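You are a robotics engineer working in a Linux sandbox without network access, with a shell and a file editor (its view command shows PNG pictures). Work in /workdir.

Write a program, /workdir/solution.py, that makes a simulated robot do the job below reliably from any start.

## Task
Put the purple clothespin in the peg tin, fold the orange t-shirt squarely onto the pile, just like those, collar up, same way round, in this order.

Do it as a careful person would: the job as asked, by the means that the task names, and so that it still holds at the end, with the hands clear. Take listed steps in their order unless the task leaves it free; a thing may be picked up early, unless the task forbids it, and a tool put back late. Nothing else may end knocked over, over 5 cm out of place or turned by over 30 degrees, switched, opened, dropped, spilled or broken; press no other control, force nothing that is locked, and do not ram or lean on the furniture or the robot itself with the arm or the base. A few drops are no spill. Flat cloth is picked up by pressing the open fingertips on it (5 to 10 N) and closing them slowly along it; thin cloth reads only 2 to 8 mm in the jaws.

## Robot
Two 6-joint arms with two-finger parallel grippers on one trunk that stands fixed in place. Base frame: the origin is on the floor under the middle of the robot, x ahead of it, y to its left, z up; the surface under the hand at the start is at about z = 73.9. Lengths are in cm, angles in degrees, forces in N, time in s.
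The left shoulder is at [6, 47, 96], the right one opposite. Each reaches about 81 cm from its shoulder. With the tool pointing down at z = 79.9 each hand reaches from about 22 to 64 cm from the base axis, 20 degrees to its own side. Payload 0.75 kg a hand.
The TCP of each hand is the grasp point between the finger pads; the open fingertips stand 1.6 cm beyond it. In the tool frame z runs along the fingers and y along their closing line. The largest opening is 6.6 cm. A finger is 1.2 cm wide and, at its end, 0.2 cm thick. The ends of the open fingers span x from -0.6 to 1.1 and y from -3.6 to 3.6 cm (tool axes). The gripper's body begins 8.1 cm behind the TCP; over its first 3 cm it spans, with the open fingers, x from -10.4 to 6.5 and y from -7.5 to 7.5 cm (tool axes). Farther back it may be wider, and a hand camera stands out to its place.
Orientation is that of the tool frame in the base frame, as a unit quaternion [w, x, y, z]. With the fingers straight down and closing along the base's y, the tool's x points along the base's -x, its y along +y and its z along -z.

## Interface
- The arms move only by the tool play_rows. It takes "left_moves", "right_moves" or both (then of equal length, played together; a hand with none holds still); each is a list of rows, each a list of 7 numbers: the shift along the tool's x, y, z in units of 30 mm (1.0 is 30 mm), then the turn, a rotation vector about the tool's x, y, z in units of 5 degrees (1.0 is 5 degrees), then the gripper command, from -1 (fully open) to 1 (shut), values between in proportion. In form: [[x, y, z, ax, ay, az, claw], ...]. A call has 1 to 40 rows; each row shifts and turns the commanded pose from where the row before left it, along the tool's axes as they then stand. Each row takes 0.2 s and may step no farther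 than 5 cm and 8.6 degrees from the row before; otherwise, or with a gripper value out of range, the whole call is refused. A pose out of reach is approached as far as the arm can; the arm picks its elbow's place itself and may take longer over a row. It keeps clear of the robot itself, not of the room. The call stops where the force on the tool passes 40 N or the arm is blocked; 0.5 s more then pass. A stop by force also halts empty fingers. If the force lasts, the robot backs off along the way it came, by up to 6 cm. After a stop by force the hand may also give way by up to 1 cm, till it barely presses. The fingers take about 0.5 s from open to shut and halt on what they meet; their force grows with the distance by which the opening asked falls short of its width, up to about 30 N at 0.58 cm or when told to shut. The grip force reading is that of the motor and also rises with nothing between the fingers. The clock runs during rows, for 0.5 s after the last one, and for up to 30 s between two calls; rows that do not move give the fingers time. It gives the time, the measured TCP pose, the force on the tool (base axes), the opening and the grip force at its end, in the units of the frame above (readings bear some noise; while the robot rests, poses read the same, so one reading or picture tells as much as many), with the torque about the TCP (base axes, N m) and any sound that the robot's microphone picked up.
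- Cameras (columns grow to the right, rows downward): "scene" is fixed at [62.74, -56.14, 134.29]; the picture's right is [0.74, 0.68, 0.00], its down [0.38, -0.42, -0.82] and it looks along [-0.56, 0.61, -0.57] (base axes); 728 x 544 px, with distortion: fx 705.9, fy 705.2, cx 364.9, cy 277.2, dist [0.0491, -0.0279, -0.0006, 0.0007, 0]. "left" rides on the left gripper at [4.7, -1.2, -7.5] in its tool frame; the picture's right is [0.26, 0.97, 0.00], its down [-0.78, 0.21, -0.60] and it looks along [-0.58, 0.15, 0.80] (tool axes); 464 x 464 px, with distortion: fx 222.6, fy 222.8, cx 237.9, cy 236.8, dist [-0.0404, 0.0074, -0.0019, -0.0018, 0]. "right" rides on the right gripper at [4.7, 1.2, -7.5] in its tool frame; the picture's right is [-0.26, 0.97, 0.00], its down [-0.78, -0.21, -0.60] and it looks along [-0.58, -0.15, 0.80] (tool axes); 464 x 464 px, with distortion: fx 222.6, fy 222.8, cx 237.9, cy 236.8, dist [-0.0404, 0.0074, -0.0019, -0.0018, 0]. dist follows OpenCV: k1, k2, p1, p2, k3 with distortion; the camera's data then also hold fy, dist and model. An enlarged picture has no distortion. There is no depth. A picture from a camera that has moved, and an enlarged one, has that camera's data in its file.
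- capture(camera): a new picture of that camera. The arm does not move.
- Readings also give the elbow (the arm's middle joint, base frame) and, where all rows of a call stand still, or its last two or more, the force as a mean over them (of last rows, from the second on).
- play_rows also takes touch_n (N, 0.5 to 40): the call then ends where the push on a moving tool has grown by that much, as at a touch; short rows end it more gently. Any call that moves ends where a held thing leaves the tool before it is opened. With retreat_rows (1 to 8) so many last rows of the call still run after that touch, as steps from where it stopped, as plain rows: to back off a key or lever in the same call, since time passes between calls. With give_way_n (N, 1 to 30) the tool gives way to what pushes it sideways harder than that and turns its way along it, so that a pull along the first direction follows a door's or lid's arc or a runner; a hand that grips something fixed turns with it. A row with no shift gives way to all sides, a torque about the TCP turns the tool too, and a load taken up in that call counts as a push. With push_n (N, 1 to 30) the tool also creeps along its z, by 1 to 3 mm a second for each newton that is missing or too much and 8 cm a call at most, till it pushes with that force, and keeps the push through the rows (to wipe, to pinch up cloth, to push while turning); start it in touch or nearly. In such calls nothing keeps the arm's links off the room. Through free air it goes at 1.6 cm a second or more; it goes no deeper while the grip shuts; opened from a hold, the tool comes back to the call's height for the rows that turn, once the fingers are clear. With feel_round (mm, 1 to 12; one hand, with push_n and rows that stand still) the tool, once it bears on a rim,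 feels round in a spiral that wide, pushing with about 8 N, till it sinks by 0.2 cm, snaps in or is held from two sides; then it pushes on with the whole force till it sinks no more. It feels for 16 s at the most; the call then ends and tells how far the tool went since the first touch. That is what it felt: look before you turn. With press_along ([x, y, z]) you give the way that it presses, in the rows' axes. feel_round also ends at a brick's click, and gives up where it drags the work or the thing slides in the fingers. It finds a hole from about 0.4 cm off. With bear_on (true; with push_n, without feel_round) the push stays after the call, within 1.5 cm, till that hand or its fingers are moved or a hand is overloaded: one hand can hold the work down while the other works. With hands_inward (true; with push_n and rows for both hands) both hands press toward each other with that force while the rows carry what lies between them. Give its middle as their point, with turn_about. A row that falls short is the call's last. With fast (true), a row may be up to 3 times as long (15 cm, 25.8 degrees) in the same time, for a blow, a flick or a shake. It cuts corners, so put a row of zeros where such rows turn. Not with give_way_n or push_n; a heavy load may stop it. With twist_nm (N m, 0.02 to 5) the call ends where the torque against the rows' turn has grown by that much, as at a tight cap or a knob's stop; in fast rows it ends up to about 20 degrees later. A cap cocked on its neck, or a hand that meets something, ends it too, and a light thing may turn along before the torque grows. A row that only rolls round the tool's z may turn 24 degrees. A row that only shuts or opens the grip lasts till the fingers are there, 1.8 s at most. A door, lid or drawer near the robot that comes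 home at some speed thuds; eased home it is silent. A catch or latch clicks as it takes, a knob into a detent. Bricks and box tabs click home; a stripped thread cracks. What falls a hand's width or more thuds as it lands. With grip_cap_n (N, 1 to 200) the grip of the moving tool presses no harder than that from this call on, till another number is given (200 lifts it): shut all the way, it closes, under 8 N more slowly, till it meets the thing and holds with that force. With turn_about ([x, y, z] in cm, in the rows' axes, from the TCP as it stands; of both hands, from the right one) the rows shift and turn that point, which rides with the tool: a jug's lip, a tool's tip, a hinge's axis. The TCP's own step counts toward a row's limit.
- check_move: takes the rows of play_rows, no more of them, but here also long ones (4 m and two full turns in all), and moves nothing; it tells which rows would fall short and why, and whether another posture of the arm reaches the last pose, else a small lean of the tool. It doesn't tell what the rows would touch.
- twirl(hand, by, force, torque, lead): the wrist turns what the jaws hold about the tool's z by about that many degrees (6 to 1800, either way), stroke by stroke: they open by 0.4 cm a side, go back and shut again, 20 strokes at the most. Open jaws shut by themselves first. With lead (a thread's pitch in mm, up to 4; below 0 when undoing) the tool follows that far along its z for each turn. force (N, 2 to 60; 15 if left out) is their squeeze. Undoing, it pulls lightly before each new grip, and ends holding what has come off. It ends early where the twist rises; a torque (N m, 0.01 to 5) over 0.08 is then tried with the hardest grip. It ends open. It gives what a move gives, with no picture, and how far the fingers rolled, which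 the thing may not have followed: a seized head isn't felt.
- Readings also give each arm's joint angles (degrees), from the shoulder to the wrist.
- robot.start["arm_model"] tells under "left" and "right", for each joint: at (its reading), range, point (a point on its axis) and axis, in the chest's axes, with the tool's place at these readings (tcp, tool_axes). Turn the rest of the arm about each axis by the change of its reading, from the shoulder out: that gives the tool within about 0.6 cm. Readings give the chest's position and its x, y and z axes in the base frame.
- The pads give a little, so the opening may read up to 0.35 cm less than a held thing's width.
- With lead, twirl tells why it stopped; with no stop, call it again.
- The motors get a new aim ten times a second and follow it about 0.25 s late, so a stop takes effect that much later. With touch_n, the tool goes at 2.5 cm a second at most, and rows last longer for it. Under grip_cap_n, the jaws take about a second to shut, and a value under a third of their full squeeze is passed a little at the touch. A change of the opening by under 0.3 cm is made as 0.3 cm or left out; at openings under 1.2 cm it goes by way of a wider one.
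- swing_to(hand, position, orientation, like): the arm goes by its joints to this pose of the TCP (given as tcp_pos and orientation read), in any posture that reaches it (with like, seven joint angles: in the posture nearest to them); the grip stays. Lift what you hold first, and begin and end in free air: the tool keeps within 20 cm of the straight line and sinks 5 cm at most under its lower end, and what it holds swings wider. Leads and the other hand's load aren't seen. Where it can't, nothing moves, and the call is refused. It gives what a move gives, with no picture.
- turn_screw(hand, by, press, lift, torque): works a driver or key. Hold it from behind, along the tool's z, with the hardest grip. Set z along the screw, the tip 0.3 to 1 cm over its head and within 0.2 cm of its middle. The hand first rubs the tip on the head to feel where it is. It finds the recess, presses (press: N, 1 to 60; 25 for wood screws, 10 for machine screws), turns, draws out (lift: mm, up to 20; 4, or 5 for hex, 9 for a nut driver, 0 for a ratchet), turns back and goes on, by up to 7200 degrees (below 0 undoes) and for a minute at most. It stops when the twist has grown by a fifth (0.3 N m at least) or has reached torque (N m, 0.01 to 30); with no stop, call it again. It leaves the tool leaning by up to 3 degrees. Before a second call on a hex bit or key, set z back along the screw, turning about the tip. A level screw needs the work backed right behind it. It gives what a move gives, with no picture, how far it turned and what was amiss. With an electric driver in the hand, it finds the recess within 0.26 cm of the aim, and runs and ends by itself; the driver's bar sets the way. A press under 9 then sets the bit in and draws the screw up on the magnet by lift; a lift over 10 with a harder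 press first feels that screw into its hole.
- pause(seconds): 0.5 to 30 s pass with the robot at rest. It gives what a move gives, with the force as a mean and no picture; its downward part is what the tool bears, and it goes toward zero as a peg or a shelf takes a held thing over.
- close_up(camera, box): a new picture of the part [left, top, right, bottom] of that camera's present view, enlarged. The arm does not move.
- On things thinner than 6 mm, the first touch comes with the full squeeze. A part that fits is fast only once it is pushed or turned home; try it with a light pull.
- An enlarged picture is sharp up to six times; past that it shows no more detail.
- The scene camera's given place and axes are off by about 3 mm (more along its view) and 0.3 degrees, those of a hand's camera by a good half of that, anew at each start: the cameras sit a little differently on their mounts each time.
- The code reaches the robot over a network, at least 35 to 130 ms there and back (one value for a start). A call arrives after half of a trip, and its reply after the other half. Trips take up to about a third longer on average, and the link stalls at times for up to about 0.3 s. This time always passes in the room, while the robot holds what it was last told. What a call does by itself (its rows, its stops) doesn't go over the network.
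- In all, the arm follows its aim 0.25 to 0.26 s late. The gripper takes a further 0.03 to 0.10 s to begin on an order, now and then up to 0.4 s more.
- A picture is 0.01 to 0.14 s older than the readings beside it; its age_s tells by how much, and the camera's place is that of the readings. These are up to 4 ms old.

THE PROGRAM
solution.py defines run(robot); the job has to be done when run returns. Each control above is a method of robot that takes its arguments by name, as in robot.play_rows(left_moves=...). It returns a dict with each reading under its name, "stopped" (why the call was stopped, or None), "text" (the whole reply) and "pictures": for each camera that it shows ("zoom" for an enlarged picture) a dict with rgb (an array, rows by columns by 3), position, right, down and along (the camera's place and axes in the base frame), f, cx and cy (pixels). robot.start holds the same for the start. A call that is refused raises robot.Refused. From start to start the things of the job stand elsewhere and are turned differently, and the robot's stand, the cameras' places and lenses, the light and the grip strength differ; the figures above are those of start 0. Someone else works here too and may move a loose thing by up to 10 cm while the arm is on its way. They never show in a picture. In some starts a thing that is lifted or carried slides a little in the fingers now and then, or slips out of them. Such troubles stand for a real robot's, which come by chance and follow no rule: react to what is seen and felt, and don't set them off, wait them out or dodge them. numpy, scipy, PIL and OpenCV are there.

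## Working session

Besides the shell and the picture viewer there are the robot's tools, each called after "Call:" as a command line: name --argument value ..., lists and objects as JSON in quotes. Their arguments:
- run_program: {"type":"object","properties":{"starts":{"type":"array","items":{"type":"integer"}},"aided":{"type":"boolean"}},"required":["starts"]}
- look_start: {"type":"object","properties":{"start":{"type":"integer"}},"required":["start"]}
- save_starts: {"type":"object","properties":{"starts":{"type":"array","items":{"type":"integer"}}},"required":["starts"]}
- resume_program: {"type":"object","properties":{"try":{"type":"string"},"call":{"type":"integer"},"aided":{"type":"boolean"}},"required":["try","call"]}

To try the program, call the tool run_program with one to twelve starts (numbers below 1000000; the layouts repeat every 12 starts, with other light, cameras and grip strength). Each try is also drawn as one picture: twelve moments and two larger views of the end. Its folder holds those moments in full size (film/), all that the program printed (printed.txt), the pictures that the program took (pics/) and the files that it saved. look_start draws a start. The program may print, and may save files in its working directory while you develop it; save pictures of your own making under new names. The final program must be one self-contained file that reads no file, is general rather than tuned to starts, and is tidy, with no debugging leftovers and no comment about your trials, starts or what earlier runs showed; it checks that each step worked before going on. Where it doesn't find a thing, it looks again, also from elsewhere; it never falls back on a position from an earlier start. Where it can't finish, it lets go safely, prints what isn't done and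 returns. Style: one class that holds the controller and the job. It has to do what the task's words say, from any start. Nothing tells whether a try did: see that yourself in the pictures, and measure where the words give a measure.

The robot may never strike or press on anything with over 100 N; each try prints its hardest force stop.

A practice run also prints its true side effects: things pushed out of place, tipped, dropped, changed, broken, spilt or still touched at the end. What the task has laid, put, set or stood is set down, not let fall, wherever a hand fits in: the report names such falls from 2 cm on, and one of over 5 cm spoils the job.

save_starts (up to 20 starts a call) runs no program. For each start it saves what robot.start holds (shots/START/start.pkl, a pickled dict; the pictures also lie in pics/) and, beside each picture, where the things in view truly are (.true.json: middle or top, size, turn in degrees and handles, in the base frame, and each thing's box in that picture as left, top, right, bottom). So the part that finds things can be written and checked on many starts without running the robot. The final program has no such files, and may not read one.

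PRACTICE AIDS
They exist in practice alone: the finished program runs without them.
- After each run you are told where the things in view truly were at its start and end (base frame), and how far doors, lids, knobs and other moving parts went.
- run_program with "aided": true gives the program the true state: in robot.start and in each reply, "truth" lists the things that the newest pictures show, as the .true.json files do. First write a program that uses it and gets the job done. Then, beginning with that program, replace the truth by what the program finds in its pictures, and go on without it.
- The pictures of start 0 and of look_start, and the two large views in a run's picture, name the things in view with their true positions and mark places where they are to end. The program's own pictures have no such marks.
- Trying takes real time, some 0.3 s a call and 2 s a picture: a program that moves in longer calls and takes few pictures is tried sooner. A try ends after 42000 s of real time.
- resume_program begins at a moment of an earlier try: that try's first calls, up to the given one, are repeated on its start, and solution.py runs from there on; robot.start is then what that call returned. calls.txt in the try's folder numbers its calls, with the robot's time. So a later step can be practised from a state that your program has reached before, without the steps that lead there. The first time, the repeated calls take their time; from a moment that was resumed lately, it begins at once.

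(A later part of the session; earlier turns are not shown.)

View /workdir/pics/a.png

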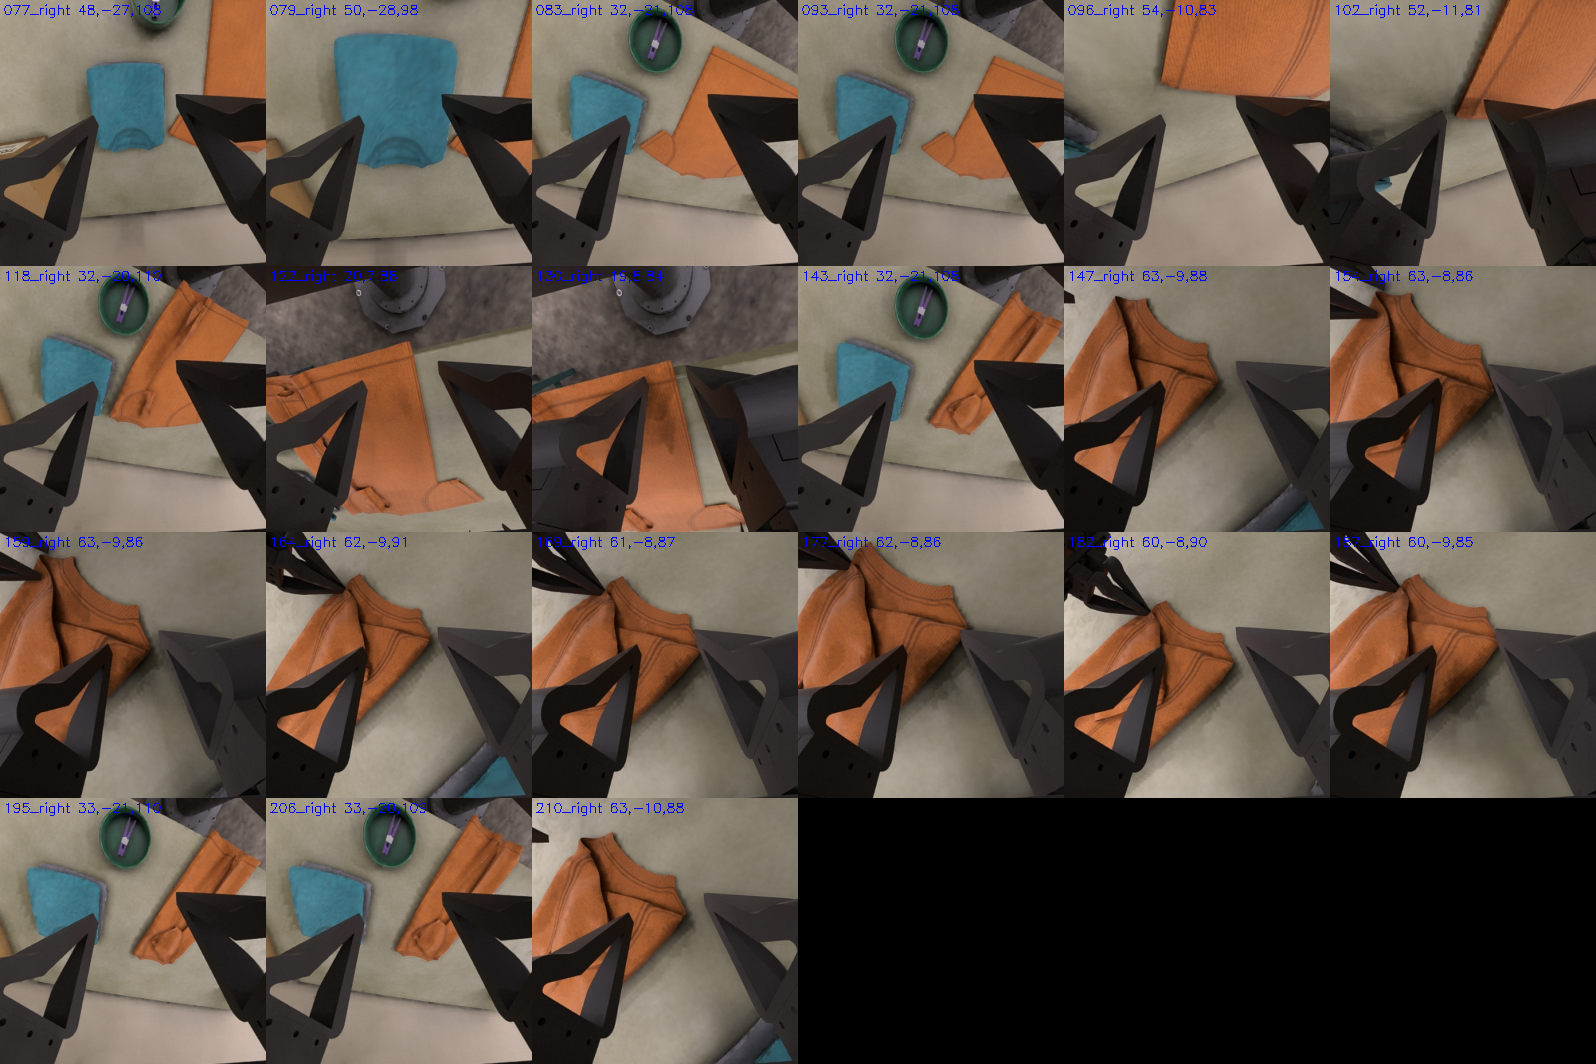

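```bash
cd /workdir && ls && ls -d */060* | head -20; ls dev; cat dev/fin.py; md5sum solution.py
```

```text
dev
pics
runs
shots
solution.py
src
start0
runs/060_start102091
runs/060_start204000
runs/060_start216104
runs/060_start318013
runs/060_start330117
runs/060_start432026
runs/060_start444130
runs/060_start546039
runs/060_start558143
runs/060_start660052
runs/060_start774065
runs/060_start888078
al.py
base.py
cal.py
col.py
cv.py
e1.py
e2.py
e3.py
ed.py
ev.py
f1.py
f2.py
fake.py
fin.py
fv.py
land.pkl
lg.sh
mk.sh
mont.py
piles.py
pnp.py
ps.py
pv.py
s2.sh
s3.sh
show.sh
sn.py
sq.py
st.py
t1.py
tm.py
tm2.py
top.py
tow.pkl
tw.py
u.py
vis.py
x1.py
x10.py
x11.py
x12.py
x13.py
x14.py
x15.py
x16.py
x17.py
x18.py
x19.py
x2.py
x20.py
x21.py
x3.py
x30.py
x31.py
x32.py
x33.py
x34.py
x35.py
x36.py
x37.py
x38.py
x39.py
x4.py
x40.py
x41.py
x42.py
x43.py
x5.py
x6.py
x7.py
x8.py
x9.py
yw.py
yw2.py
zs.py
"""helpers for runs of the final build"""
from ev import *
import json
def pics(run):
    out=[]
    for f in sorted(glob.glob(f'/workdir/runs/{run}/pics/*.png')):
        d=json.load(open(f[:-3]+'json')); d['rgb']=cv2.imread(f)[...,::-1].copy(); d['position']=np.array(d['position']); d['name']=os.path.basename(f)[:-4]; out.append(d)
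    return out
if __name__=='__main__':
    lo,hi=map(int,sys.argv[2:4]); T=[]
    for p in pics(sys.argv[1]):
        if lo<=int(p['name'][:3])<=hi and any(c in p['name'] for c in sys.argv[4].split(',')):
            im=cv2.resize(p['rgb'],(266,266),interpolation=cv2.INTER_AREA); cv2.putText(im,p['name']+' %d,%d,%d'%tuple(p['position']),(3,14),0,.45,(0,0,255)); T.append(im)
    sheet(T,6)
96df893a61aff9953c390741a62aec55  solution.py
```

```bash
cd /workdir && cat src/c_job.py
```

```text
    # ------------------------------------------------------------ folding

    def see_pile(self):
        hand = HAND[-self.free]
        for _ in range(3):
            views = [self.look_down(hand, self.pile, 24)]
            found = patches(views[0], "pile", self.table + PILE_HEIGHT, 100, 700)
            points = found[0] if found else self.find("pile", PILE_HEIGHT, 100, 700)
            middle, _, yaw = cv2.minAreaRect(points[:, :2].astype(np.float32))
            guess = [*middle, wrapped(yaw, 90), PILE_LENGTH, PILE_WIDTH]
            views.append(self.look_down(hand, guess, 13))
            self.pile, _, covered, _ = fit(views, "pile", packet_outline, guess, [3, 3, 10, .3, .3],
                                           [self.table + PILE_HEIGHT - 1], 4)
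            if covered > .6:
                return
        raise RuntimeError("the pile cannot be made out")

    def see_flat_shirt(self):
        """Find the spread shirt; its known outline also shows how the hand cameras squint."""
        views = self.survey()
        found = [patch for view in views for patch in patches(view, "shirt", self.table, 300, 3000)[:1]]
        if not found:
            found = [self.find("shirt", 0, 300, 3000)]
            views = [self.view(camera) for camera in (*SIDE, "scene")]
        middle = np.percentile(np.vstack(found), [2, 98], axis=0).mean(0)
        self.shirt, errors, covered, _ = fit(views, "shirt", shirt_outline, [middle[0] - 22, middle[1], 0],
                                             [8, 8, 15], [self.table + .2])
        if covered < .5:
            raise RuntimeError("the t-shirt does not lie spread out")
        for hand, error in zip(SIDE, errors):
            arm = Rotation.from_euler("z", azimuth(hand, self.tip(hand)), degrees=True)
            self.squint[hand] = self.squint.get(hand, 0) + arm.inv().apply(error)

    def see_shirt(self, guess, views):
        """Update the shirt's shape; False if it does not lie folded as the guess has it."""
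        spread = [4, 4, 8] + [1e-3, .8, .8] * (len(guess) // 3 - 1)
        self.shirt, _, covered, beyond = fit(views, "shirt", shirt_outline, guess, spread,
                                             [self.table + .5], least_x=0 if len(guess) == 3 else 26)
        return covered > .72 and beyond < .08 and np.all(abs(self.shirt[3:].reshape(-1, 3)[:, 1:] - 7.5) < 4.5)

    def drag(self, middle, shift, lead=0., yaw=None):
        """Draw cloth along under one fingertip, set down by lead ahead of middle."""
        shift = np.r_[shift[:2], 0.]
        way = shift / np.linalg.norm(shift)
        start = middle + lead * way
        hand = HAND[1 if (start + shift / 2)[1] > 0 else -1]
        farthest = max(start, start + shift, key=lambda p: np.linalg.norm(p - SHOULDER[hand]))
        turn = reaching(hand, farthest, tool(-40 * SIDE[hand] if yaw is None else yaw), 2)
        self.approach({hand: [(start + 6 * UP, turn, 2.2), (start + 1.8 * UP,)]})
        self.press([hand])
        end = self.aim[hand][0] * UP + self.tip(hand) * LEVEL + shift + 1.6 * way
        self.move({hand: [(end,)]}, step=1.2, **self.pushing([hand], 3))

    def slide(self, goal, u, lead=0.):
        """Draw the whole shirt along till its hem is at goal."""
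        for _ in range(3):
            before = self.shirt
            self.drag(self.at(before, u, 0), goal - before[:2], lead)
            views = self.survey()
            if not (self.see_shirt(np.r_[goal, before[2:]], views) or self.see_shirt(before, views)):
                break
            if np.linalg.norm(goal - self.shirt[:2]) < 3.5:
                return
        raise RuntimeError("the t-shirt could not be slid into reach")

    def pinch(self, grips, outline, gap):
        """Pinch up the cloth; each hand's grip is (landmark, edge point, outward heading, turn, overhang).

        Gives the height at which each hand felt the table, or None if the edge was gone or not caught.
        """
        shift = {hand: np.zeros(3) for hand in grips}

        def stop(hand, height):
            _, edge, out, turn, overhang = grips[hand]
            turn = reaching(hand, edge + shift[hand] * LEVEL - 1.5 * heading(out), turn, 1.7 * deeper)
            across = turn.apply([0, 1, 0])
            across *= np.sign(across @ heading(out))
            return edge + shift[hand] + (overhang - deeper) * heading(out) - across * gap / 2 + height * UP, turn

        def look(hand, search):
            landmark, edge, out = grips[hand][:3]
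            seen, matches = landmark_shift(self.picture(hand), outline + shift[hand], landmark + shift[hand], search)
            shift[hand] += heading(out) * (seen @ heading(out)) if landmark is edge else seen
            return matches

        empty = list(grips)
        for deeper in (0., .6, 1.):
            self.approach({h: [(*stop(h, 7), 6.), stop(h, 3)] for h in empty}, grip_cap_n=200)
            if not all([look(hand, 6) for hand in empty]) and not deeper:
                return None
            astray = empty
            for _ in range(3):
                self.move({h: [(*stop(h, 1.5), gap)] for h in astray})
                self.settle({h: stop(h, 1.5)[0] for h in astray}, LEVEL)
                self.press(astray, 6)
                for hand in astray:
                    shift[hand][2] += self.tip(hand)[2] - stop(hand, 0)[0][2]
                    look(hand, 1.5)
                misses = {h: self.tip(h) - stop(h, 0)[0] for h in astray}
                astray = [h for h, miss in misses.items()
                          if abs(miss @ heading(grips[h][2])) > .6 or np.linalg.norm(miss) > 1.1]
                if not astray:
                    break
            self.play({h: [(*self.aim[h], 0.)] * 2 for h in empty}, **self.pushing(empty, 6))
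            self.move({h: [(self.tip(h) + 2.4 * UP,)] for h in empty}, step=1)
            empty = [h for h in grips if not self.holds(h)]
            if not empty:
                return {hand: shift[hand][2] for hand in grips}
            gap += .5
        self.let_go({hand: 1.5 * heading(grips[hand][2]) for hand in grips}, 2.5)
        return None

    def lay_side_over(self, side, goal, lifts):
        """Take that side's sleeve and hem, draw the shirt to goal and turn the side in."""
        shirt, out = self.shirt, self.shirt[2] + 90 * side
        sleeve, hem = HAND[side], HAND[-side]
        held = {sleeve: (33.6, 24.8, 14.4, lifts[0]), hem: (2.2, 14.4, 5.35, lifts[1])}

        def upright(hand, tip, yaw):
            return tool(yaw, 15 if hand == sleeve else min(9 - base_lean(tip), 0), yaw)

        def grip(hand, landmark, u, v, tilt):
            edge, inner = self.at(shirt, u, v * side), self.at(shirt, u, (v - 1) * side)
            error = self.hand_error(hand, edge) @ heading(out + 90)
            turn = leaned(upright(hand, edge, shirt[2]), tilt - error, out + 180)
            turn = reaching(hand, inner, turn, .7, shirt[2] if hand == sleeve else None)
            outer_finger_low = error - np.degrees(turn.apply(UP) @ heading(out)) > 1.7
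            return self.at(shirt, landmark[0], landmark[1] * side), edge, out, turn, .7 if outer_finger_low else -.3

        def stop(hand, pose, v, height):
            tip = self.at(pose, held[hand][0], v * side, height + felt[hand])
            return tip, reaching(hand, tip, upright(hand, tip, pose[2]), 1.2)

        def drawn(hand, share):
            _, v, _, lift = held[hand]
            return stop(hand, shirt[:3] + share * (goal - shirt[:3]), v - .115 * lift**1.5, lift)

        def swung(hand, angle):
            _, v, radius, _ = held[hand]
            across, up, _ = radius * heading(angle)
            return stop(hand, goal, v - radius + across, 1.5 + .8 * up)

        felt = self.pinch({sleeve: grip(sleeve, FLAT_SIDE[3], 34, 25.3, 10),
                           hem: grip(hem, FLAT_SIDE[0], 1.8, 16.65, 3.3)}, shirt_outline(shirt), 3.3)
        if felt is None:
            return
        if self.carry({h: [drawn(h, share) for share in np.linspace(0, 1, 6)] for h in held}):
            self.settle({h: drawn(h, 1)[0] for h in held}, tries=1)
            angles = range(60 if lifts[1] < 5 else 90, 181, 15)
            if self.carry({h: [swung(h, angle) for angle in angles] for h in held}, angles.index(150)):
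                self.settle({h: swung(h, 180)[0] for h in held})
                self.let_go({h: -2.8 * side * heading(goal[2] + 90) for h in held})
                return
            self.move({h: [swung(h, angle) for angle in (45, 0)] for h in held}, step=2.5)
        self.move({h: [(self.aim[h][0] * LEVEL + (self.table + 2) * UP + heading(out),)] for h in held}, step=2)
        self.let_go({h: 2 * heading(out) for h in held}, 2.)

    def fold_side(self, side, goal, lifts):
        """Fold one side in. The far hand reaches its hem corner only with the shirt off centre."""
        goal = np.r_[goal, 0.]
        for _ in range(3):
            flat = len(self.shirt) == 3
            start = [np.clip(self.shirt[0], 24, 25.5), -side * (10 if flat else 7.5)]
            if (np.linalg.norm(start - self.shirt[:2]) > 2) if flat else (self.shirt[1] * side > -4.5):
                self.slide(start, *((23.3, 13) if flat else (20, 0)))
            before = self.shirt
            self.lay_side_over(side, goal, lifts)
            views = self.survey()
            if self.see_shirt(np.r_[goal, before[3:], side, 8.3, 9.3], views):
                return
            if not (self.see_shirt(before, views) or self.see_shirt(np.r_[goal, before[3:]], views)):
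                break
        raise RuntimeError("a side of the t-shirt does not lie folded in")

    def fold_first_side(self):
        self.pile = np.r_[self.find("pile", PILE_HEIGHT, 100, 700).mean(0)[:2], 0.]
        self.free = 1 if self.pile[1] < 0 else -1
        self.see_flat_shirt()
        self.see_pile()
        self.see_flat_shirt()
        room = -(np.vstack([tin_outline(self.tin[:2]), packet_outline(self.pile)])[:, 1] * self.free).max()
        goal = 25, -self.free * np.clip(room - 10, 6.5, 9)
        self.fold_side(-self.free, goal, (8.3, 3.6) if room > 26 else (12.5, 8.))

    def fold_second_side(self):
        self.fold_side(self.free, (20.5, 1.5 * self.free), (8.3, 3.6))

    def see_packet(self, guess, views):
        """Update the folded shirt's shape; False if it is not a tidy oblong."""
        self.packet, _, covered, beyond = fit(views, "shirt", packet_outline, guess, [4, 4, 15, 1.5, 1.5],
                                              self.table + PACKET_EDGE)
        return covered > .45 and beyond < .08 and np.all(abs(self.packet[3:] - self.pile[3:]) < 4)

    def lay_collar_over(self):
        """Take both shoulders, draw the hem clear of the robot, and roll them back low onto it."""
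        shirt, yaw, slant = self.shirt, self.shirt[2], 38.

        def turned(hand, progress, tilt):
            side, out = SIDE[hand], slant * (1 - 2 * progress)
            return leaned(tool(yaw + side * (out + 90), 32, yaw + side * (out - 90)), tilt, yaw + side * out + 180)

        def stop(hand, u, height, progress, tilt=0., v=0.):
            tip = self.at(shirt, u, v + SIDE[hand] * span / 2, height + felt[hand])
            return tip, reaching(hand, tip, turned(hand, progress, tilt))

        def ways(*stops):
            return {hand: [stop(hand, *s) for s in stops] for hand in SIDE}

        def grip(hand):
            side, width = SIDE[hand], np.clip(widths[hand][1], 8.3, 10.5)
            edge = self.at(shirt, 46.2 - .38 * width, (width - .6) * side)
            turn = reaching(hand, edge - heading(yaw), turned(hand, 0, 8), 1.2)
            return self.at(shirt, 43.3, (width - 1.6) * side), edge, yaw + slant * side, turn, .7

        widths = {HAND[round(side)]: widths for side, *widths in shirt[3:].reshape(-1, 3)}
        felt = self.pinch({hand: grip(hand) for hand in SIDE}, shirt_outline(shirt), 4.)
        if felt is None:
            return None
        span = np.linalg.norm(self.tip("left") - self.tip("right"))
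        u = 31 - shirt[0]
        self.shirt = drawn = np.r_[placed(shirt, (u, 0))[:2], shirt[2:]]
        self.move(ways((42, 4, 0), (u + 37.5, 12.3, 0)), step=2.5, rest=1)
        if not (self.holds(*SIDE) and self.carry(ways((u + 34, 6.5, .2), (u + 25, 6, .5), (u + 15, 6.5, .8, -8),
                                                      (u + 7, 9.5, 1, -10)), 3)):
            self.move(ways((u + 37, 2, 0)), step=2.5)
            self.let_go({h: 1.5 * heading(yaw + slant * s) for h, s in SIDE.items()}, 2.)
            return None
        corners = {h: self.at(drawn, 0, s * widths[h][0], .4) for h, s in SIDE.items()}
        hem = np.mean([corner + landmark_shift(self.picture(h), shirt_outline(drawn), corner, 6)[0]
                       for h, corner in corners.items()], 0) - self.at(shirt, 0, 0)
        u, v = hem @ heading(yaw) - 3.8, hem @ heading(yaw + 90) - .5 * self.free
        self.carry(ways((u + 3.2, 9.5, 1, -12, v), (u + 1.2, 5.5, 1, -15, v), (u, 2.2, 1, -18, v)), 0)
        self.settle({h: stop(h, u, 2.2, 1, -18, v)[0] for h in SIDE})
        self.let_go({h: 2.4 * heading(yaw + (190 - slant) * s) for h, s in SIDE.items()}, 1.6)
        return np.r_[placed(shirt, (u + 9, v))[:2], yaw + 180, PILE_LENGTH, 18.3]

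    def fold_in_half(self):
        for _ in range(3):
            neck = placed(self.shirt, (NECK, 0))[:2]
            if neck[0] + .7 * abs(neck[1]) > 66.5:
                self.slide(self.shirt[:2] + [63.5, 0] - neck, 20)
            guess = self.lay_collar_over()
            views = self.survey()
            if guess is not None and self.see_packet(guess, views):
                return
            if not self.see_shirt(self.shirt, views):
                break
        raise RuntimeError("the t-shirt does not lie folded in half")

    # ------------------------------------------------------------ onto the pile

    def tow_round(self, x, yaw):
        """Pinch the fold and tow the packet through a U-turn; it follows like a trailer."""
        free, hand, packet, trail = self.free, HAND[self.free], self.packet, 15.5
        fold, course = self.at(packet, -packet[3] / 2, 0), wrapped(packet[2] + 180 - 90 * free) + 90 * free
        turn = reaching(hand, fold, leaned(tool(course - 90 * free), 8, course + 180))
        felt = self.pinch({hand: (fold, fold, course, turn, 1.4)}, packet_outline(packet), 4.6)
        if felt is None:
            return packet
        axle = self.tip(hand) * LEVEL - trail * heading(course) + (self.table + 3) * UP
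        track = [(axle, course)]
        if course * free < 45 and x + 5 - axle[0] > 6:
            goal = axle + (x + 5 - axle[0]) * np.array([1, .45 * free, 0])
            track += zip(*curve(axle, course, goal, 45 * free, 7))
        courses = np.linspace(track[-1][1], yaw + 180 * free, 18)
        for course in courses[1:]:
            track.append((track[-1][0] + 2 * np.radians(abs(courses[1] - courses[0])) * heading(course), course))
        self.move({hand: [(a + trail * heading(c), tool(c - 90 * free)) for a, c in track]}, step=3)
        course = angle_of(self.aim[hand][1].apply([-1, 0, 0])) + 90 * free
        middle = self.tip(hand) - 9 * heading(course)
        self.let_go({hand: 2 * heading(course)}, 2.)
        return np.r_[middle[:2], wrapped(course + 180), packet[3:]]

    def turn_packet(self):
        """Turn the packet the pile's way round and leave it where an easy arc leads to the pile."""
        self.see_pile()
        x = np.clip(placed(self.pile, (0, 22 * self.free))[0] - 4, 40, 47)
        bearing = angle_of(self.pile[:2] - [x, 12 * self.free]) + 90 * self.free
        yaw = np.clip(2 * bearing - self.pile[2] + 16 * self.free, -15, 15)
        for _ in range(5):
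            if np.linalg.norm((self.at(self.packet, -self.packet[3] / 2, 0) - SHOULDER[HAND[self.free]])[:2]) < 65.2:
                guess = self.tow_round(x, yaw)
            else:
                guess = np.r_[38, 3 * self.free, self.packet[2:]]
                self.drag(self.at(self.packet, 0, 0, 1), guess[:2] - self.packet[:2], 5)
            if not self.see_packet(guess, self.survey()):
                break
            if abs(wrapped(self.packet[2] - yaw)) < 35:
                return
        raise RuntimeError("the folded t-shirt could not be turned round")

    def scoop(self, hand, edge, yaw, depth):
        """Slide one finger under the packet's side and clamp all its layers."""
        inward, gap = heading(yaw - 90 * SIDE[hand]), 6.
        turn = reaching(hand, edge + (depth + 3) * inward + 2 * UP, tool(yaw, 40, angle_of(inward)), 1., yaw)
        across = turn.apply([0, 1, 0])
        across *= np.sign(across[2])
        tip = edge - 2 * inward + across * gap / 2
        self.approach({hand: [(tip + 7 * UP, turn, gap), (tip + 1.8 * UP,)]})
        self.settle({hand: tip}, LEVEL)
        self.press([hand], 4)
        self.move({hand: [(self.aim[hand][0] + (depth + 2.5) * inward,)]}, step=.8, **self.pushing([hand], 3))
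        tip, turn = self.aim[hand]
        self.play({hand: [(tip - .42 * (gap - g) * across, turn, g) for g in (4.5, 3, 1.5, 0, 0)]})
        if self.holds(hand, width=.55):
            return True
        self.let_go({hand: -(depth + 2) * inward}, 3.)
        return False

    def track_to_pile(self, hand, goal):
        """The hand's places and the packet's yaws that bring it up square, in reach and clear of the tin."""
        start, trail = self.tip(hand) * LEVEL, 14.

        def track(crab, straight):
            first, last = self.packet[2] - crab, self.pile[2] - crab
            axles, courses = curve(start - trail * heading(first), first,
                                   goal - (trail + straight) * heading(last), last, 16)
            bend = [(axle + trail * heading(course), course + crab) for axle, course in zip(axles, courses)]
            return bend + [(goal - left * heading(last), last + crab)
                           for left in (9.5, 6.5, 4.5, 2.4, 1.2, 0) if left < straight]

        def cost(choice):
            stops = track(*choice)
            reach = max(np.linalg.norm((tip - SHOULDER[hand])[:2]) for tip, _ in stops[6:])
            corners = np.array([placed([*tip[:2], yaw], (-14, v * self.free)) for tip, yaw in stops for v in (-3, 14)])
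            room = outside(corners, tin_outline(self.tin[:2])).min()
            return max(reach - 68, 0) + max(1.8 - room, 0) + .05 * abs(choice[0]) - .2 * choice[1]

        longest = min(12, np.linalg.norm(goal - start) / 2)
        return track(*min(((crab * self.free, share * longest) for crab in range(85, 98, 4)
                           for share in (1, .8, .6)), key=cost))

    def tow_onto_pile(self, hand):
        """Tow the clamped packet to the pile, raise its front over the edge and lay it down."""
        free, packet = self.free, self.packet
        offset = self.tip(hand) - self.at(packet, 0, 0)
        offset = np.array([offset @ heading(packet[2]) + .2, offset @ heading(packet[2] + 90) - .6 * free])
        goal, way = placed(self.pile, offset), []
        for tip, yaw in self.track_to_pile(hand, goal):
            front = placed([*tip[:2], yaw], [(u, -3 * free) for u in np.linspace(-14, 10, 7)])
            height = min(np.interp(outside(front, packet_outline(self.pile)).min(), [-3, 0, 5], [12.6, 11.5, 2.8]),
                         np.interp(np.linalg.norm(tip - goal), [0, 2.5, 6.5], [5.6, 9, 12.6]))
            way.append((tip + (self.table + height) * UP, tool(yaw, 20 if height < 4 else 3, yaw + 90 * free)))
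        if self.carry({hand: way}):
            self.settle({hand: way[-1][0]}, tries=1)
        tip, turn = self.aim[hand]
        yaw = angle_of(turn.apply([-1, 0, 0]))
        out = heading(yaw - 90 * free)
        self.packet = np.r_[placed([*tip[:2], yaw], -offset)[:2], yaw, packet[3:]]
        self.move({hand: [(tip + (gap - 1) / 2 * out, None, gap) for gap in (2, 3.5, 5)]
                   + [(tip + 2 * out + 7 * UP,)]}, step=1.2)

    def stack_packet(self):
        hand = HAND[-self.free]
        self.park(HAND[self.free])
        for _ in range(4):
            if np.linalg.norm(self.packet[:2] - self.pile[:2]) < 9:
                return
            if not self.see_packet(self.packet, [self.look_down(hand, self.packet, height) for height in (22, 11)]):
                break
            edge = self.at(self.packet, self.packet[3] / 2 - 8.3, -self.free * self.packet[4] / 2)
            edge[2] += PILE_HEIGHT * (outside(edge[None], packet_outline(self.pile))[0] < 2)
            if self.scoop(hand, edge, self.packet[2], 2.8):
                self.tow_onto_pile(hand)
        raise RuntimeError("the folded t-shirt could not be carried onto the pile")

    def see_corners(self, hand):
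        """The stacked shirt's corners, and how far within the pile's each lies, lengthwise and across."""
        pile = self.pile
        wanted = packet_outline(pile)[[0, 1, -2, -1]] - .5 * heading(pile[2])
        views = [self.look_down(hand, pile, height) for height in (15, 24)]
        shape, _, covered, beyond = fit(views, "shirt", skewed_outline, wanted[:, :2].ravel(), [3] * 8,
                                        self.table + PILE_HEIGHT + PACKET_EDGE)
        if covered < .45 or beyond > .08:
            raise RuntimeError("the t-shirt does not lie folded on the pile")
        corners = skewed_outline(shape)[[0, 1, -2, -1]]
        return corners, (wanted - corners) @ np.c_[heading(pile[2]), heading(pile[2] + 90)] * CORNERS

    def square_up(self):
        """Pat down what was gripped, then draw out whichever corner lies farthest in."""
        hand, yaw = HAND[-self.free], self.pile[2]
        self.move({hand: [(self.at(self.pile, u, -6 * self.free, PILE_HEIGHT + height), tool(yaw), 2.5)
                          for u in (2.5, 6, -2) for height in (7, .8, .8, 6.5)]}, step=1.6)
        corners, gaps = self.see_corners(hand)
        for worthwhile in (1, 1.2, 1.4, 1.6, 1.8):
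            pulls = np.maximum(gaps - np.c_[gaps[[1, 0, 3, 2], 0], gaps[::-1, 1]], 0) / 2
            pulls[:, 0] = np.maximum(pulls[:, 0], gaps[:, 0] - [1.5, .6, .6, 1.5])    # slack goes to the collar
            worst = np.linalg.norm(pulls, axis=1).argmax()
            if np.linalg.norm(pulls[worst]) < worthwhile:
                break
            spot = self.at([*corners[worst, :2], yaw], *-3 * CORNERS[worst], PILE_HEIGHT + 1)
            self.drag(spot, placed((0, 0, yaw), pulls[worst] * CORNERS[worst]), yaw=yaw + 20 * self.free)
            corners, gaps = self.see_corners(hand)
        if gaps.min() < -2 or gaps.max() > 3:
            raise RuntimeError("the t-shirt does not lie square on the pile")

    # ------------------------------------------------------------ the job

    def give_up(self):
        """Set down whatever is held and draw the hands clear."""
        for hand in SIDE:
            self.aim[hand] = self.pose(hand)
            if self.gap[hand] == 0 and self.holds(hand):
                self.press([hand])
                self.move({hand: [(None, None, 3.)]}, rest=2)
        self.rise(SIDE, 16)

    def steps(self):
        return [("putting the clothespin in the tin", self.put_peg_away),
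                ("folding in the t-shirt's first side", self.fold_first_side),
                ("folding in its second side", self.fold_second_side),
                ("folding it in half", self.fold_in_half),
                ("turning it the pile's way round", self.turn_packet),
                ("laying it on the pile", self.stack_packet),
                ("making it smooth and square there", self.square_up)]

    def work(self):
        steps = self.steps()
        for number, (_, step) in enumerate(steps):
            try:
                step()
            except (RuntimeError, self.robot.Refused) as trouble:
                print(f"Stopped because {trouble}. Not done: " + "; ".join(name for name, _ in steps[number:]))
                self.give_up()
                return


def run(robot):
    Laundry(robot).work()
```

```bash
cd /workdir && cat src/b_ctl.py; cat dev/ev.py; cat dev/sq.py
```

```text
class Laundry:
    """The controller and the job."""

    def __init__(self, robot):
        self.robot = robot
        self.reading = robot.start
        self.aim = {hand: self.pose(hand) for hand in SIDE}
        self.gap = dict.fromkeys(SIDE, OPEN)
        self.table = 73.9       # as told, until it has been touched
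        self.squint = {}        # each hand camera's angular error, in its arm's axes
        self.free = 1           # the side away from the pile
        self.tin = self.pile = self.shirt = self.packet = None

    # ------------------------------------------------------------ moving

    def pose(self, hand):
        w, x, y, z = self.reading[hand + "_orientation"]
        turn = Rotation.from_quat([x, y, z, w])
        return np.array(self.reading[hand + "_tcp_pos"], float) + TIP * turn.apply(UP), turn

    def tip(self, hand):
        return self.pose(hand)[0]

    def at(self, pose, u, v, height=0.):
        return placed(pose, (u, v)) + (self.table + height) * UP

    def holds(self, *hands, width=.08):
        gaps = [(self.reading[h + "_finger_gap"], self.reading[h + "_grasp_force"]) for h in hands]
        return all(gap >= width and (force >= 3 or gap >= .3) for gap, force in gaps)

    def rows(self, hand, path):
        tip, turn = self.aim[hand]
        tcp, rows = tip - TIP * turn.apply(UP), []
        for tip, new_turn, gap in path:
            new_tcp = tip - TIP * new_turn.apply(UP)
            shift, twist = turn.inv().apply(new_tcp - tcp), (turn.inv() * new_turn).as_rotvec()
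            rows.append(np.r_[shift / 3, np.degrees(twist) / 5, np.clip(1 - 2 * gap / OPEN, -1, 1)].tolist())
            tcp, turn = new_tcp, new_turn
        return rows

    def play(self, paths, **options):
        """Play each hand's rows of (tip, turn, gap); False if they were cut short."""
        for first in range(0, max(map(len, paths.values())), 40):
            parts = {hand: path[first:first + 40] for hand, path in paths.items()}
            moves = {hand + "_moves": self.rows(hand, part) for hand, part in parts.items()}
            self.reading = self.robot.play_rows(**moves, **options)
            lags = {hand: self.tip(hand) - part[-1][0] for hand, part in parts.items()}
            cut_short = self.reading["stopped"] or ("hand out of reach" in self.reading["text"]
                                                    and max(map(np.linalg.norm, lags.values())) > 2)
            for hand, lag in lags.items():
                tip, turn, self.gap[hand] = parts[hand][-1]
                if cut_short:
                    tip, turn = self.pose(hand)
                elif "push_n" in options:
                    way = turn.apply(options["press_along"])
                    tip = tip + way * (lag @ way + .1 * options["push_n"])
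                elif lag[2] < 0 or self.reading[hand + "_force"][2] < 2:
                    tip = tip + (lag[2] - np.clip(lag[2], -.6, .2)) * UP
                self.aim[hand] = tip, turn
            if cut_short:
                return False
        return True

    def move(self, ways, step=4., rest=0, **options):
        """Move hands together through waypoints (tip, turn, gap); what is left out stays."""
        paths = {hand: [(*self.aim[hand], self.gap[hand])] for hand in ways}
        for stops in zip(*ways.values()):
            legs, count = {}, 1
            for hand, stop in zip(ways, stops):
                last = paths[hand][-1]
                tip, turn, gap = (old if new is None else new for new, old in zip([*stop, None, None], last))
                turn = reaching(hand, tip, turn, .3)
                shift, twist = tip - last[0], (turn * last[1].inv()).as_rotvec()
                legs[hand] = last, shift, twist, gap
                count = max(count, np.linalg.norm(shift) / step, np.degrees(np.linalg.norm(twist)) / 8.3)
            for hand, (last, shift, twist, gap) in legs.items():
                paths[hand] += [(last[0] + t * shift, Rotation.from_rotvec(t * twist) * last[1], gap)
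                                for t in np.linspace(0, 1, int(np.ceil(count)) + 1)[1:]]
        return self.play({hand: path[1:] + path[-1:] * rest for hand, path in paths.items()}, **options)

    def approach(self, ways, **options):
        """Move through free air; a stretched arm that falls short is drawn in and tries again."""
        for _ in range(3):
            if self.move(ways, rest=1, **options):
                return
            self.move({h: [(self.tip(h) - 3 * heading(azimuth(h, self.tip(h))) + 3 * UP,)] for h in ways}, step=1.5)
        raise RuntimeError("a hand cannot get to the cloth")

    def settle(self, goals, axes=1., tries=2):
        """Make up for the way by which the soft joints trail their aim."""
        for _ in range(tries):
            errors = {hand: (goal - self.tip(hand)) * axes for hand, goal in goals.items()}
            ways = {hand: [(self.aim[hand][0] + .9 * error,)] for hand, error in errors.items()
                    if .35 < np.linalg.norm(error) < 4}
            if not ways or not self.move(ways, step=1.5):
                return

    def pushing(self, hands, force):
        down = np.mean([self.aim[hand][1].inv().apply(-UP) for hand in hands], 0)
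        return {"push_n": force, "press_along": (down / np.linalg.norm(down)).tolist()}

    def press(self, hands, force=5):
        """Sink until the fingertips bear on what is under them."""
        for count in [5] + [3] * 9:
            before = {hand: self.tip(hand)[2] for hand in hands}
            self.play({h: [(*self.aim[h], self.gap[h])] * count for h in hands}, **self.pushing(hands, force))
            hands = [h for h in hands if self.reading[h + "_force"][2]
                     < np.interp(before[h] - self.tip(h)[2], [.05, .2, .6], [1.5, 3.5, 4.5])]
            if not hands:
                return

    def ease_off(self, hand, clearance):
        """Rise from a press until the fingertips are just clear."""
        height = self.tip(hand)[2] + clearance
        for step in [.5] + [.3] * 7:
            self.move({hand: [(self.aim[hand][0] + step * UP,)]})
            if self.tip(hand)[2] >= height and self.reading[hand + "_force"][2] < 1.5:
                return

    def rise(self, hands, height):
        ways = {hand: [(self.aim[hand][0] * LEVEL + (self.table + height) * UP,)] for hand in hands
                if self.aim[hand][0][2] < self.table + height - 1}
        if ways:
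            self.move(ways)

    def park(self, *hands):
        self.rise(hands, 10)
        self.move({h: [(np.array([36, 38 * SIDE[h], self.table + 26]), tool(), OPEN)] for h in hands})

    def carry(self, ways, committed=None):
        """Carry cloth through the waypoints, passing over any that an arm falls short of.

        If a hand loses it before the waypoint committed, it is taken back the same way and the
        result is False; later it falls into place. Without committed, a loss ends the move.
        """
        hand, first, step = next(iter(ways)), 0, 2.5
        while first < len(ways[hand]):
            arrived = self.move({h: way[first:] for h, way in ways.items()}, step=step, rest=1)
            reached = first + np.argmin([np.linalg.norm(stop[0] - self.tip(hand)) for stop in ways[hand][first:]])
            if not self.holds(*ways):
                onward = committed is not None and reached >= committed
                if committed is not None:
                    self.move({h: way[reached::1 if onward else -1] for h, way in ways.items()}, step=2.5)
                return onward
            if "force" not in (self.reading["stopped"] or ""):
                first = len(ways[hand]) if arrived else reached + 1
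            elif step > 1:
                first, step = reached, .8
            else:
                raise RuntimeError("something is in the arm's way")
        return True

    def let_go(self, sweeps, gap=1.3):
        """Open a little and draw the fingers off the cloth along each hand's sweep."""
        self.move({hand: [(None, None, gap)] * 2 + [(self.aim[hand][0] + sweep,),
                                                    (self.aim[hand][0] + 1.15 * sweep + 4 * UP,)]
                   for hand, sweep in sweeps.items()}, step=1.3)

    # ------------------------------------------------------------ looking

    def hand_error(self, hand, tip):
        """The rotation vector in degrees by which a hand at that place truly differs from its reading."""
        return Rotation.from_euler("z", azimuth(hand, tip), degrees=True).apply(self.squint[hand])

    def picture(self, camera):
        """A new picture, with the camera's known error taken out and the doubt that remains."""
        picture = dict(self.robot.capture(camera=camera)["pictures"][camera])
        eye = np.array(picture["position"], float)
        picture.update(position=eye, pivot=eye, doubt=(.3, .3))
        if camera in SIDE:
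            picture.update(pivot=self.tip(camera), doubt=(4., .5))
        if camera in self.squint:
            tip = self.tip(camera)
            turn = Rotation.from_rotvec(np.radians(self.hand_error(camera, tip)))
            picture.update({axis: turn.apply(picture[axis]) for axis in ("right", "down", "along")},
                           position=tip + turn.apply(eye - tip), doubt=(.8, .4))
        return picture

    def view(self, camera):
        picture = self.picture(camera)
        return {**picture, **colour_masks(picture)}

    def find(self, thing, height, least, most):
        """The points of the thing's largest patch, looking from more and more places."""
        for spot in (None, (38, 38), (30, 18), (44, 52), (27, 45)):
            if spot:
                self.rise(SIDE, 14)
                self.move({hand: [(np.array([spot[0], spot[1] * side, self.table + 26]), tool(), OPEN)]
                           for hand, side in SIDE.items()}, rest=1)
            found = [patch for camera in ("scene", *SIDE)
                     for patch in patches(self.view(camera), thing, self.table + height, least, most)]
            if found:
                return max(found, key=len)
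        raise RuntimeError(f"the {thing} is nowhere to be seen")

    def look_down(self, hand, pose, height):
        tip, turn = self.at(pose, -3, 0, height), tool(pose[2] - 15 * SIDE[hand], -12, pose[2])
        self.rise([hand], 14)
        self.move({hand: [(tip, reaching(hand, tip, turn, 1.), OPEN)]}, rest=1)
        return self.view(hand)

    def survey(self):
        """Views of the middle of the table from all three cameras."""
        self.rise(SIDE, 9)
        self.move({hand: [(np.array([37, 19 * side, self.table + 25]), tool(-40 * side), OPEN)]
                   for hand, side in SIDE.items()}, rest=1)
        return [self.view(camera) for camera in (*SIDE, "scene")]

    # ------------------------------------------------------------ the clothespin

    def see_tin(self, views):
        """Update the tin's place; False if too little of it shows."""
        found = [patch for view in views for patch in patches(view, "tin", self.table + 2.5, 20, 260)]
        if not found:
            return False
        middle, _, covered, _ = fit(views, "tin", tin_outline, max(found, key=len).mean(0)[:2], [4, 4],
                                    self.table + np.linspace(.2, TIN_HEIGHT, 3), 5)
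        self.tin = np.r_[middle, 0.]
        return covered > .25

    def pick_peg(self, hand, peg):
        """Close in on the peg, looking again on the way, and lift it."""
        yaw = azimuth(hand, self.at(peg, 0, 0))
        for height in (10, 4, 4, 4):
            yaw += wrapped(peg[2] - yaw, 180)
            tip = self.at(peg, 0, 0, height)
            self.move({hand: [(tip, tool(yaw, base_lean(tip), 180), OPEN)]}, rest=1)
            found = patches(self.view(hand), "peg", self.table + .8, 2.5, 30)
            if not found:
                return False
            peg = pose_of(found[0])
            if height < 5 and np.linalg.norm(peg[:2] - tip[:2]) < 1.5 and abs(wrapped(peg[2] - yaw, 180)) < 20:
                break
        else:
            return False
        tip = self.at(peg, 0, 0, 2.5)
        self.move({hand: [(tip, tool(yaw + wrapped(peg[2] - yaw, 180), base_lean(tip), 180), 4.2)]})
        self.settle({hand: tip}, LEVEL)
        self.press([hand])
        touched = self.tip(hand)[2] - 2.1 * abs(self.pose(hand)[1].apply([0, 1, 0])[2])
        if abs(touched - self.table) < 2:
            self.table = touched - .1
        self.ease_off(hand, .25)
        self.move({hand: [(None, None, 0.)]}, rest=5, grip_cap_n=15)
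        self.rise([hand], 9)
        return self.holds(hand, width=.6)

    def set_peg_down(self, hand, tip):
        """Lower the peg till it touches and leave it; False if it is caught up too high."""
        self.move({hand: [(self.aim[hand][0] * LEVEL + (tip[2] + 2) * UP,)]}, step=1.5)
        self.settle({hand: tip}, LEVEL, 1)
        self.press([hand])
        down = self.tip(hand)[2] < tip[2] + 1.6
        if down:
            self.move({hand: [(self.aim[hand][0] + .6 * UP, None, 2.8)]}, rest=2)
        self.rise([hand], 10)
        return down

    def lay_peg_in_tin(self, hand):
        for _ in range(5):
            tip = self.at(self.tin, 0, 0, 9.5)
            self.move({hand: [(tip, tool(0, base_lean(tip), 180))]}, rest=1)
            if not self.holds(hand, width=.6):
                return False
            if not (self.see_tin([self.view(hand)]) or self.see_tin([self.view("scene")])):
                self.move({hand: [(np.array([34, tip[1], self.table + 28]), tool(0, 15, 180))]}, rest=1)
                self.see_tin([self.view(hand), self.view("scene")])
            elif np.linalg.norm(self.tin[:2] - tip[:2]) < 2.5:
                tip = self.at(self.tin, 0, 0, 6.5)
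                self.move({hand: [(tip,)]})
                self.settle({hand: tip}, LEVEL)
                if self.holds(hand, width=.6) and self.set_peg_down(hand, self.at(self.tin, 0, 0, .4)):
                    return True
        raise RuntimeError("the clothespin does not go into the tin")

    def pass_peg_on(self, hand):
        """Lay the peg lightly where the other hand reaches it; gives its pose, or None if it was lost."""
        between = np.array([36., 0., self.table + 1.2])
        self.move({hand: [(between + 6 * UP, tool())]})
        held = self.holds(hand, width=.6)
        if held:
            self.move({hand: [(between,)]}, step=1.5)
            self.settle({hand: between}, tries=1)
            self.move({hand: [(None, None, 2.8)]}, rest=2)
        self.park(hand)
        return between * LEVEL if held else None

    def put_peg_away(self):
        self.tin = np.r_[self.find("tin", 2.5, 30, 260).mean(0)[:2], 0.]
        tin_hand, passed = HAND[1 if self.tin[1] > 0 else -1], None
        for _ in range(8):
            peg, passed = pose_of(self.find("peg", .8, 2.5, 30)) if passed is None else passed, None
            if np.linalg.norm(peg[:2] - self.tin[:2]) < TIN_RADIUS - 1:
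                return
            near = np.linalg.norm(peg[:2] - SHOULDER[tin_hand][:2]) < 59
            hand = tin_hand if near or peg[1] * SIDE[tin_hand] > 0 else HAND[-SIDE[tin_hand]]
            if self.tip(HAND[-SIDE[hand]])[1] * SIDE[hand] > -35:
                self.park(HAND[-SIDE[hand]])
            if not self.pick_peg(hand, peg):
                self.move({hand: [(self.aim[hand][0] * LEVEL + (self.table + 22) * UP, None, OPEN)]}, rest=1)
            elif hand != tin_hand:
                passed = self.pass_peg_on(hand)
            elif self.lay_peg_in_tin(hand):
                view = self.view(hand)
                self.see_tin([view])
                if all(np.linalg.norm(patch.mean(0)[:2] - self.tin[:2]) < TIN_RADIUS - 1
                       for patch in patches(view, "peg", self.table + 1.2, 1.5, 30)):
                    return
        raise RuntimeError("the clothespin could not be carried to the tin")

"""ev.py RUNNO : final views + truth in the pile's frame"""
import sys; sys.path[:0]=['/workdir/dev','/workdir/src']
from fv import *
import glob,os,re
np.set_printoptions(suppress=True,precision=1,linewidth=200)
def runs(no): return sorted((os.path.basename(d) for n in no.split(',') for d in glob.glob(f'/workdir/runs/{n}_*')),key=lambda r:(r[:3],int(r.split('start')[1])))
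def tr(v,name):
    c=[t for t in v.get('truth',[]) if t['name'].startswith(name) and 'centre' in t]
    return max(c,key=lambda t:t['centre'][2]) if c else None
def loc(P,pile):
    th=pile['yaw']+90; d=np.array(P,float)-pile['centre']
    return np.stack([d@core.heading(th),d@core.heading(th+90),np.array(P)[...,2]-pile['foot_top_z'][1]],-1)
def aligned(v,pose,z,px=400,half=17):
    a,b=np.mgrid[half:-half:px*1j,half:-half:px*1j]
    X=core.placed(pose,np.dstack([a,b]))+[0,0,z]
    return core.sample(v,v['rgb'],X)
if __name__=='__main__':
    T=[]
    for r in runs(sys.argv[1]):
        W=raw(r); R=[v for k,v in W if isinstance(k,int)]; F=[f for k,f in W if k=='fit']
        s=[tr(v,'orange') for v in R if tr(v,'orange')]; p=[tr(v,'folded') for v in R if tr(v,'folded')]
        if s and p:
            s=s[-1];p=p[-1]; Q=loc(s['corners'],p); Q=Q[np.argsort(np.arctan2(Q[:,1],Q[:,0]))]
            print(r[4:],'mid',loc(s['centre'],p),'neck',loc(s['neck'],p)[:2],'top',round(s['top_z']-p['foot_top_z'][1],1),'Q',*Q[:,:2])
        im=aligned(dec(F[-1]['views'][-1]),F[-1]['guess'],np.mean(F[-1]['args'][1])); cv2.putText(im,r,(3,14),0,.5,(0,0,255)); T.append(im)
    sheet(T,4)
"""sq.py RUNNO [last]: every fit of the last stage (or first and last)"""
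from st import *
T=[]
for r in runs(sys.argv[1]):
    I=stage_items(r); t=p=None; rows=[]
    g=pickle.loads(pickle.load(open(f'/workdir/runs/{r}/states.pkl','rb'))[6][1])['pile'] if 6 in I else None
    for k,v in I.get(6,[]):
        if isinstance(k,int): t=tr(v,'orange') or t; p=max([x for x in (tr(v,'folded'),p) if x],key=lambda x:x['centre'][2],default=None)
        if k=='fit' and v['thing']=='shirt':
            q=v['res'][0]; A=np.array([core.heading(g[2]),core.heading(g[2]+90)])[:,:2]; C=(q.reshape(4,2)-g[:2])@A.T
            o=f"{r[9:]:>7} fit "+' '.join(f'{a:.1f},{b:.1f}' for a,b in C)
            if t: Q=loc(t['corners'],p); Q=Q[np.argsort(-np.arctan2(Q[:,1],Q[:,0]))]; o+=f" | neck {loc(t['neck'],p)[:2]} top {t['top_z']-p['foot_top_z'][1]:.1f} Q "+' '.join(f'{a:.1f},{b:.1f}' for a,b,_ in Q)
            im=aligned(dec(v['views'][-1]),g,np.mean(v['args'][1]),266,16); cv2.putText(im,f'{r} #{len(rows)}',(3,14),0,.5,(0,0,255))
            cv2.polylines(im,[((16-core.packet_outline([0,0,0,*g[3:]])[:,1::-1])*266/32).round().astype(np.int32)],True,(255,255,255)); rows.append((o,im))
    if sys.argv[2:]: rows=rows[:1]+rows[1:][-1:]
    for o,im in rows: print(o); T.append(im)
sheet(T,6)
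```

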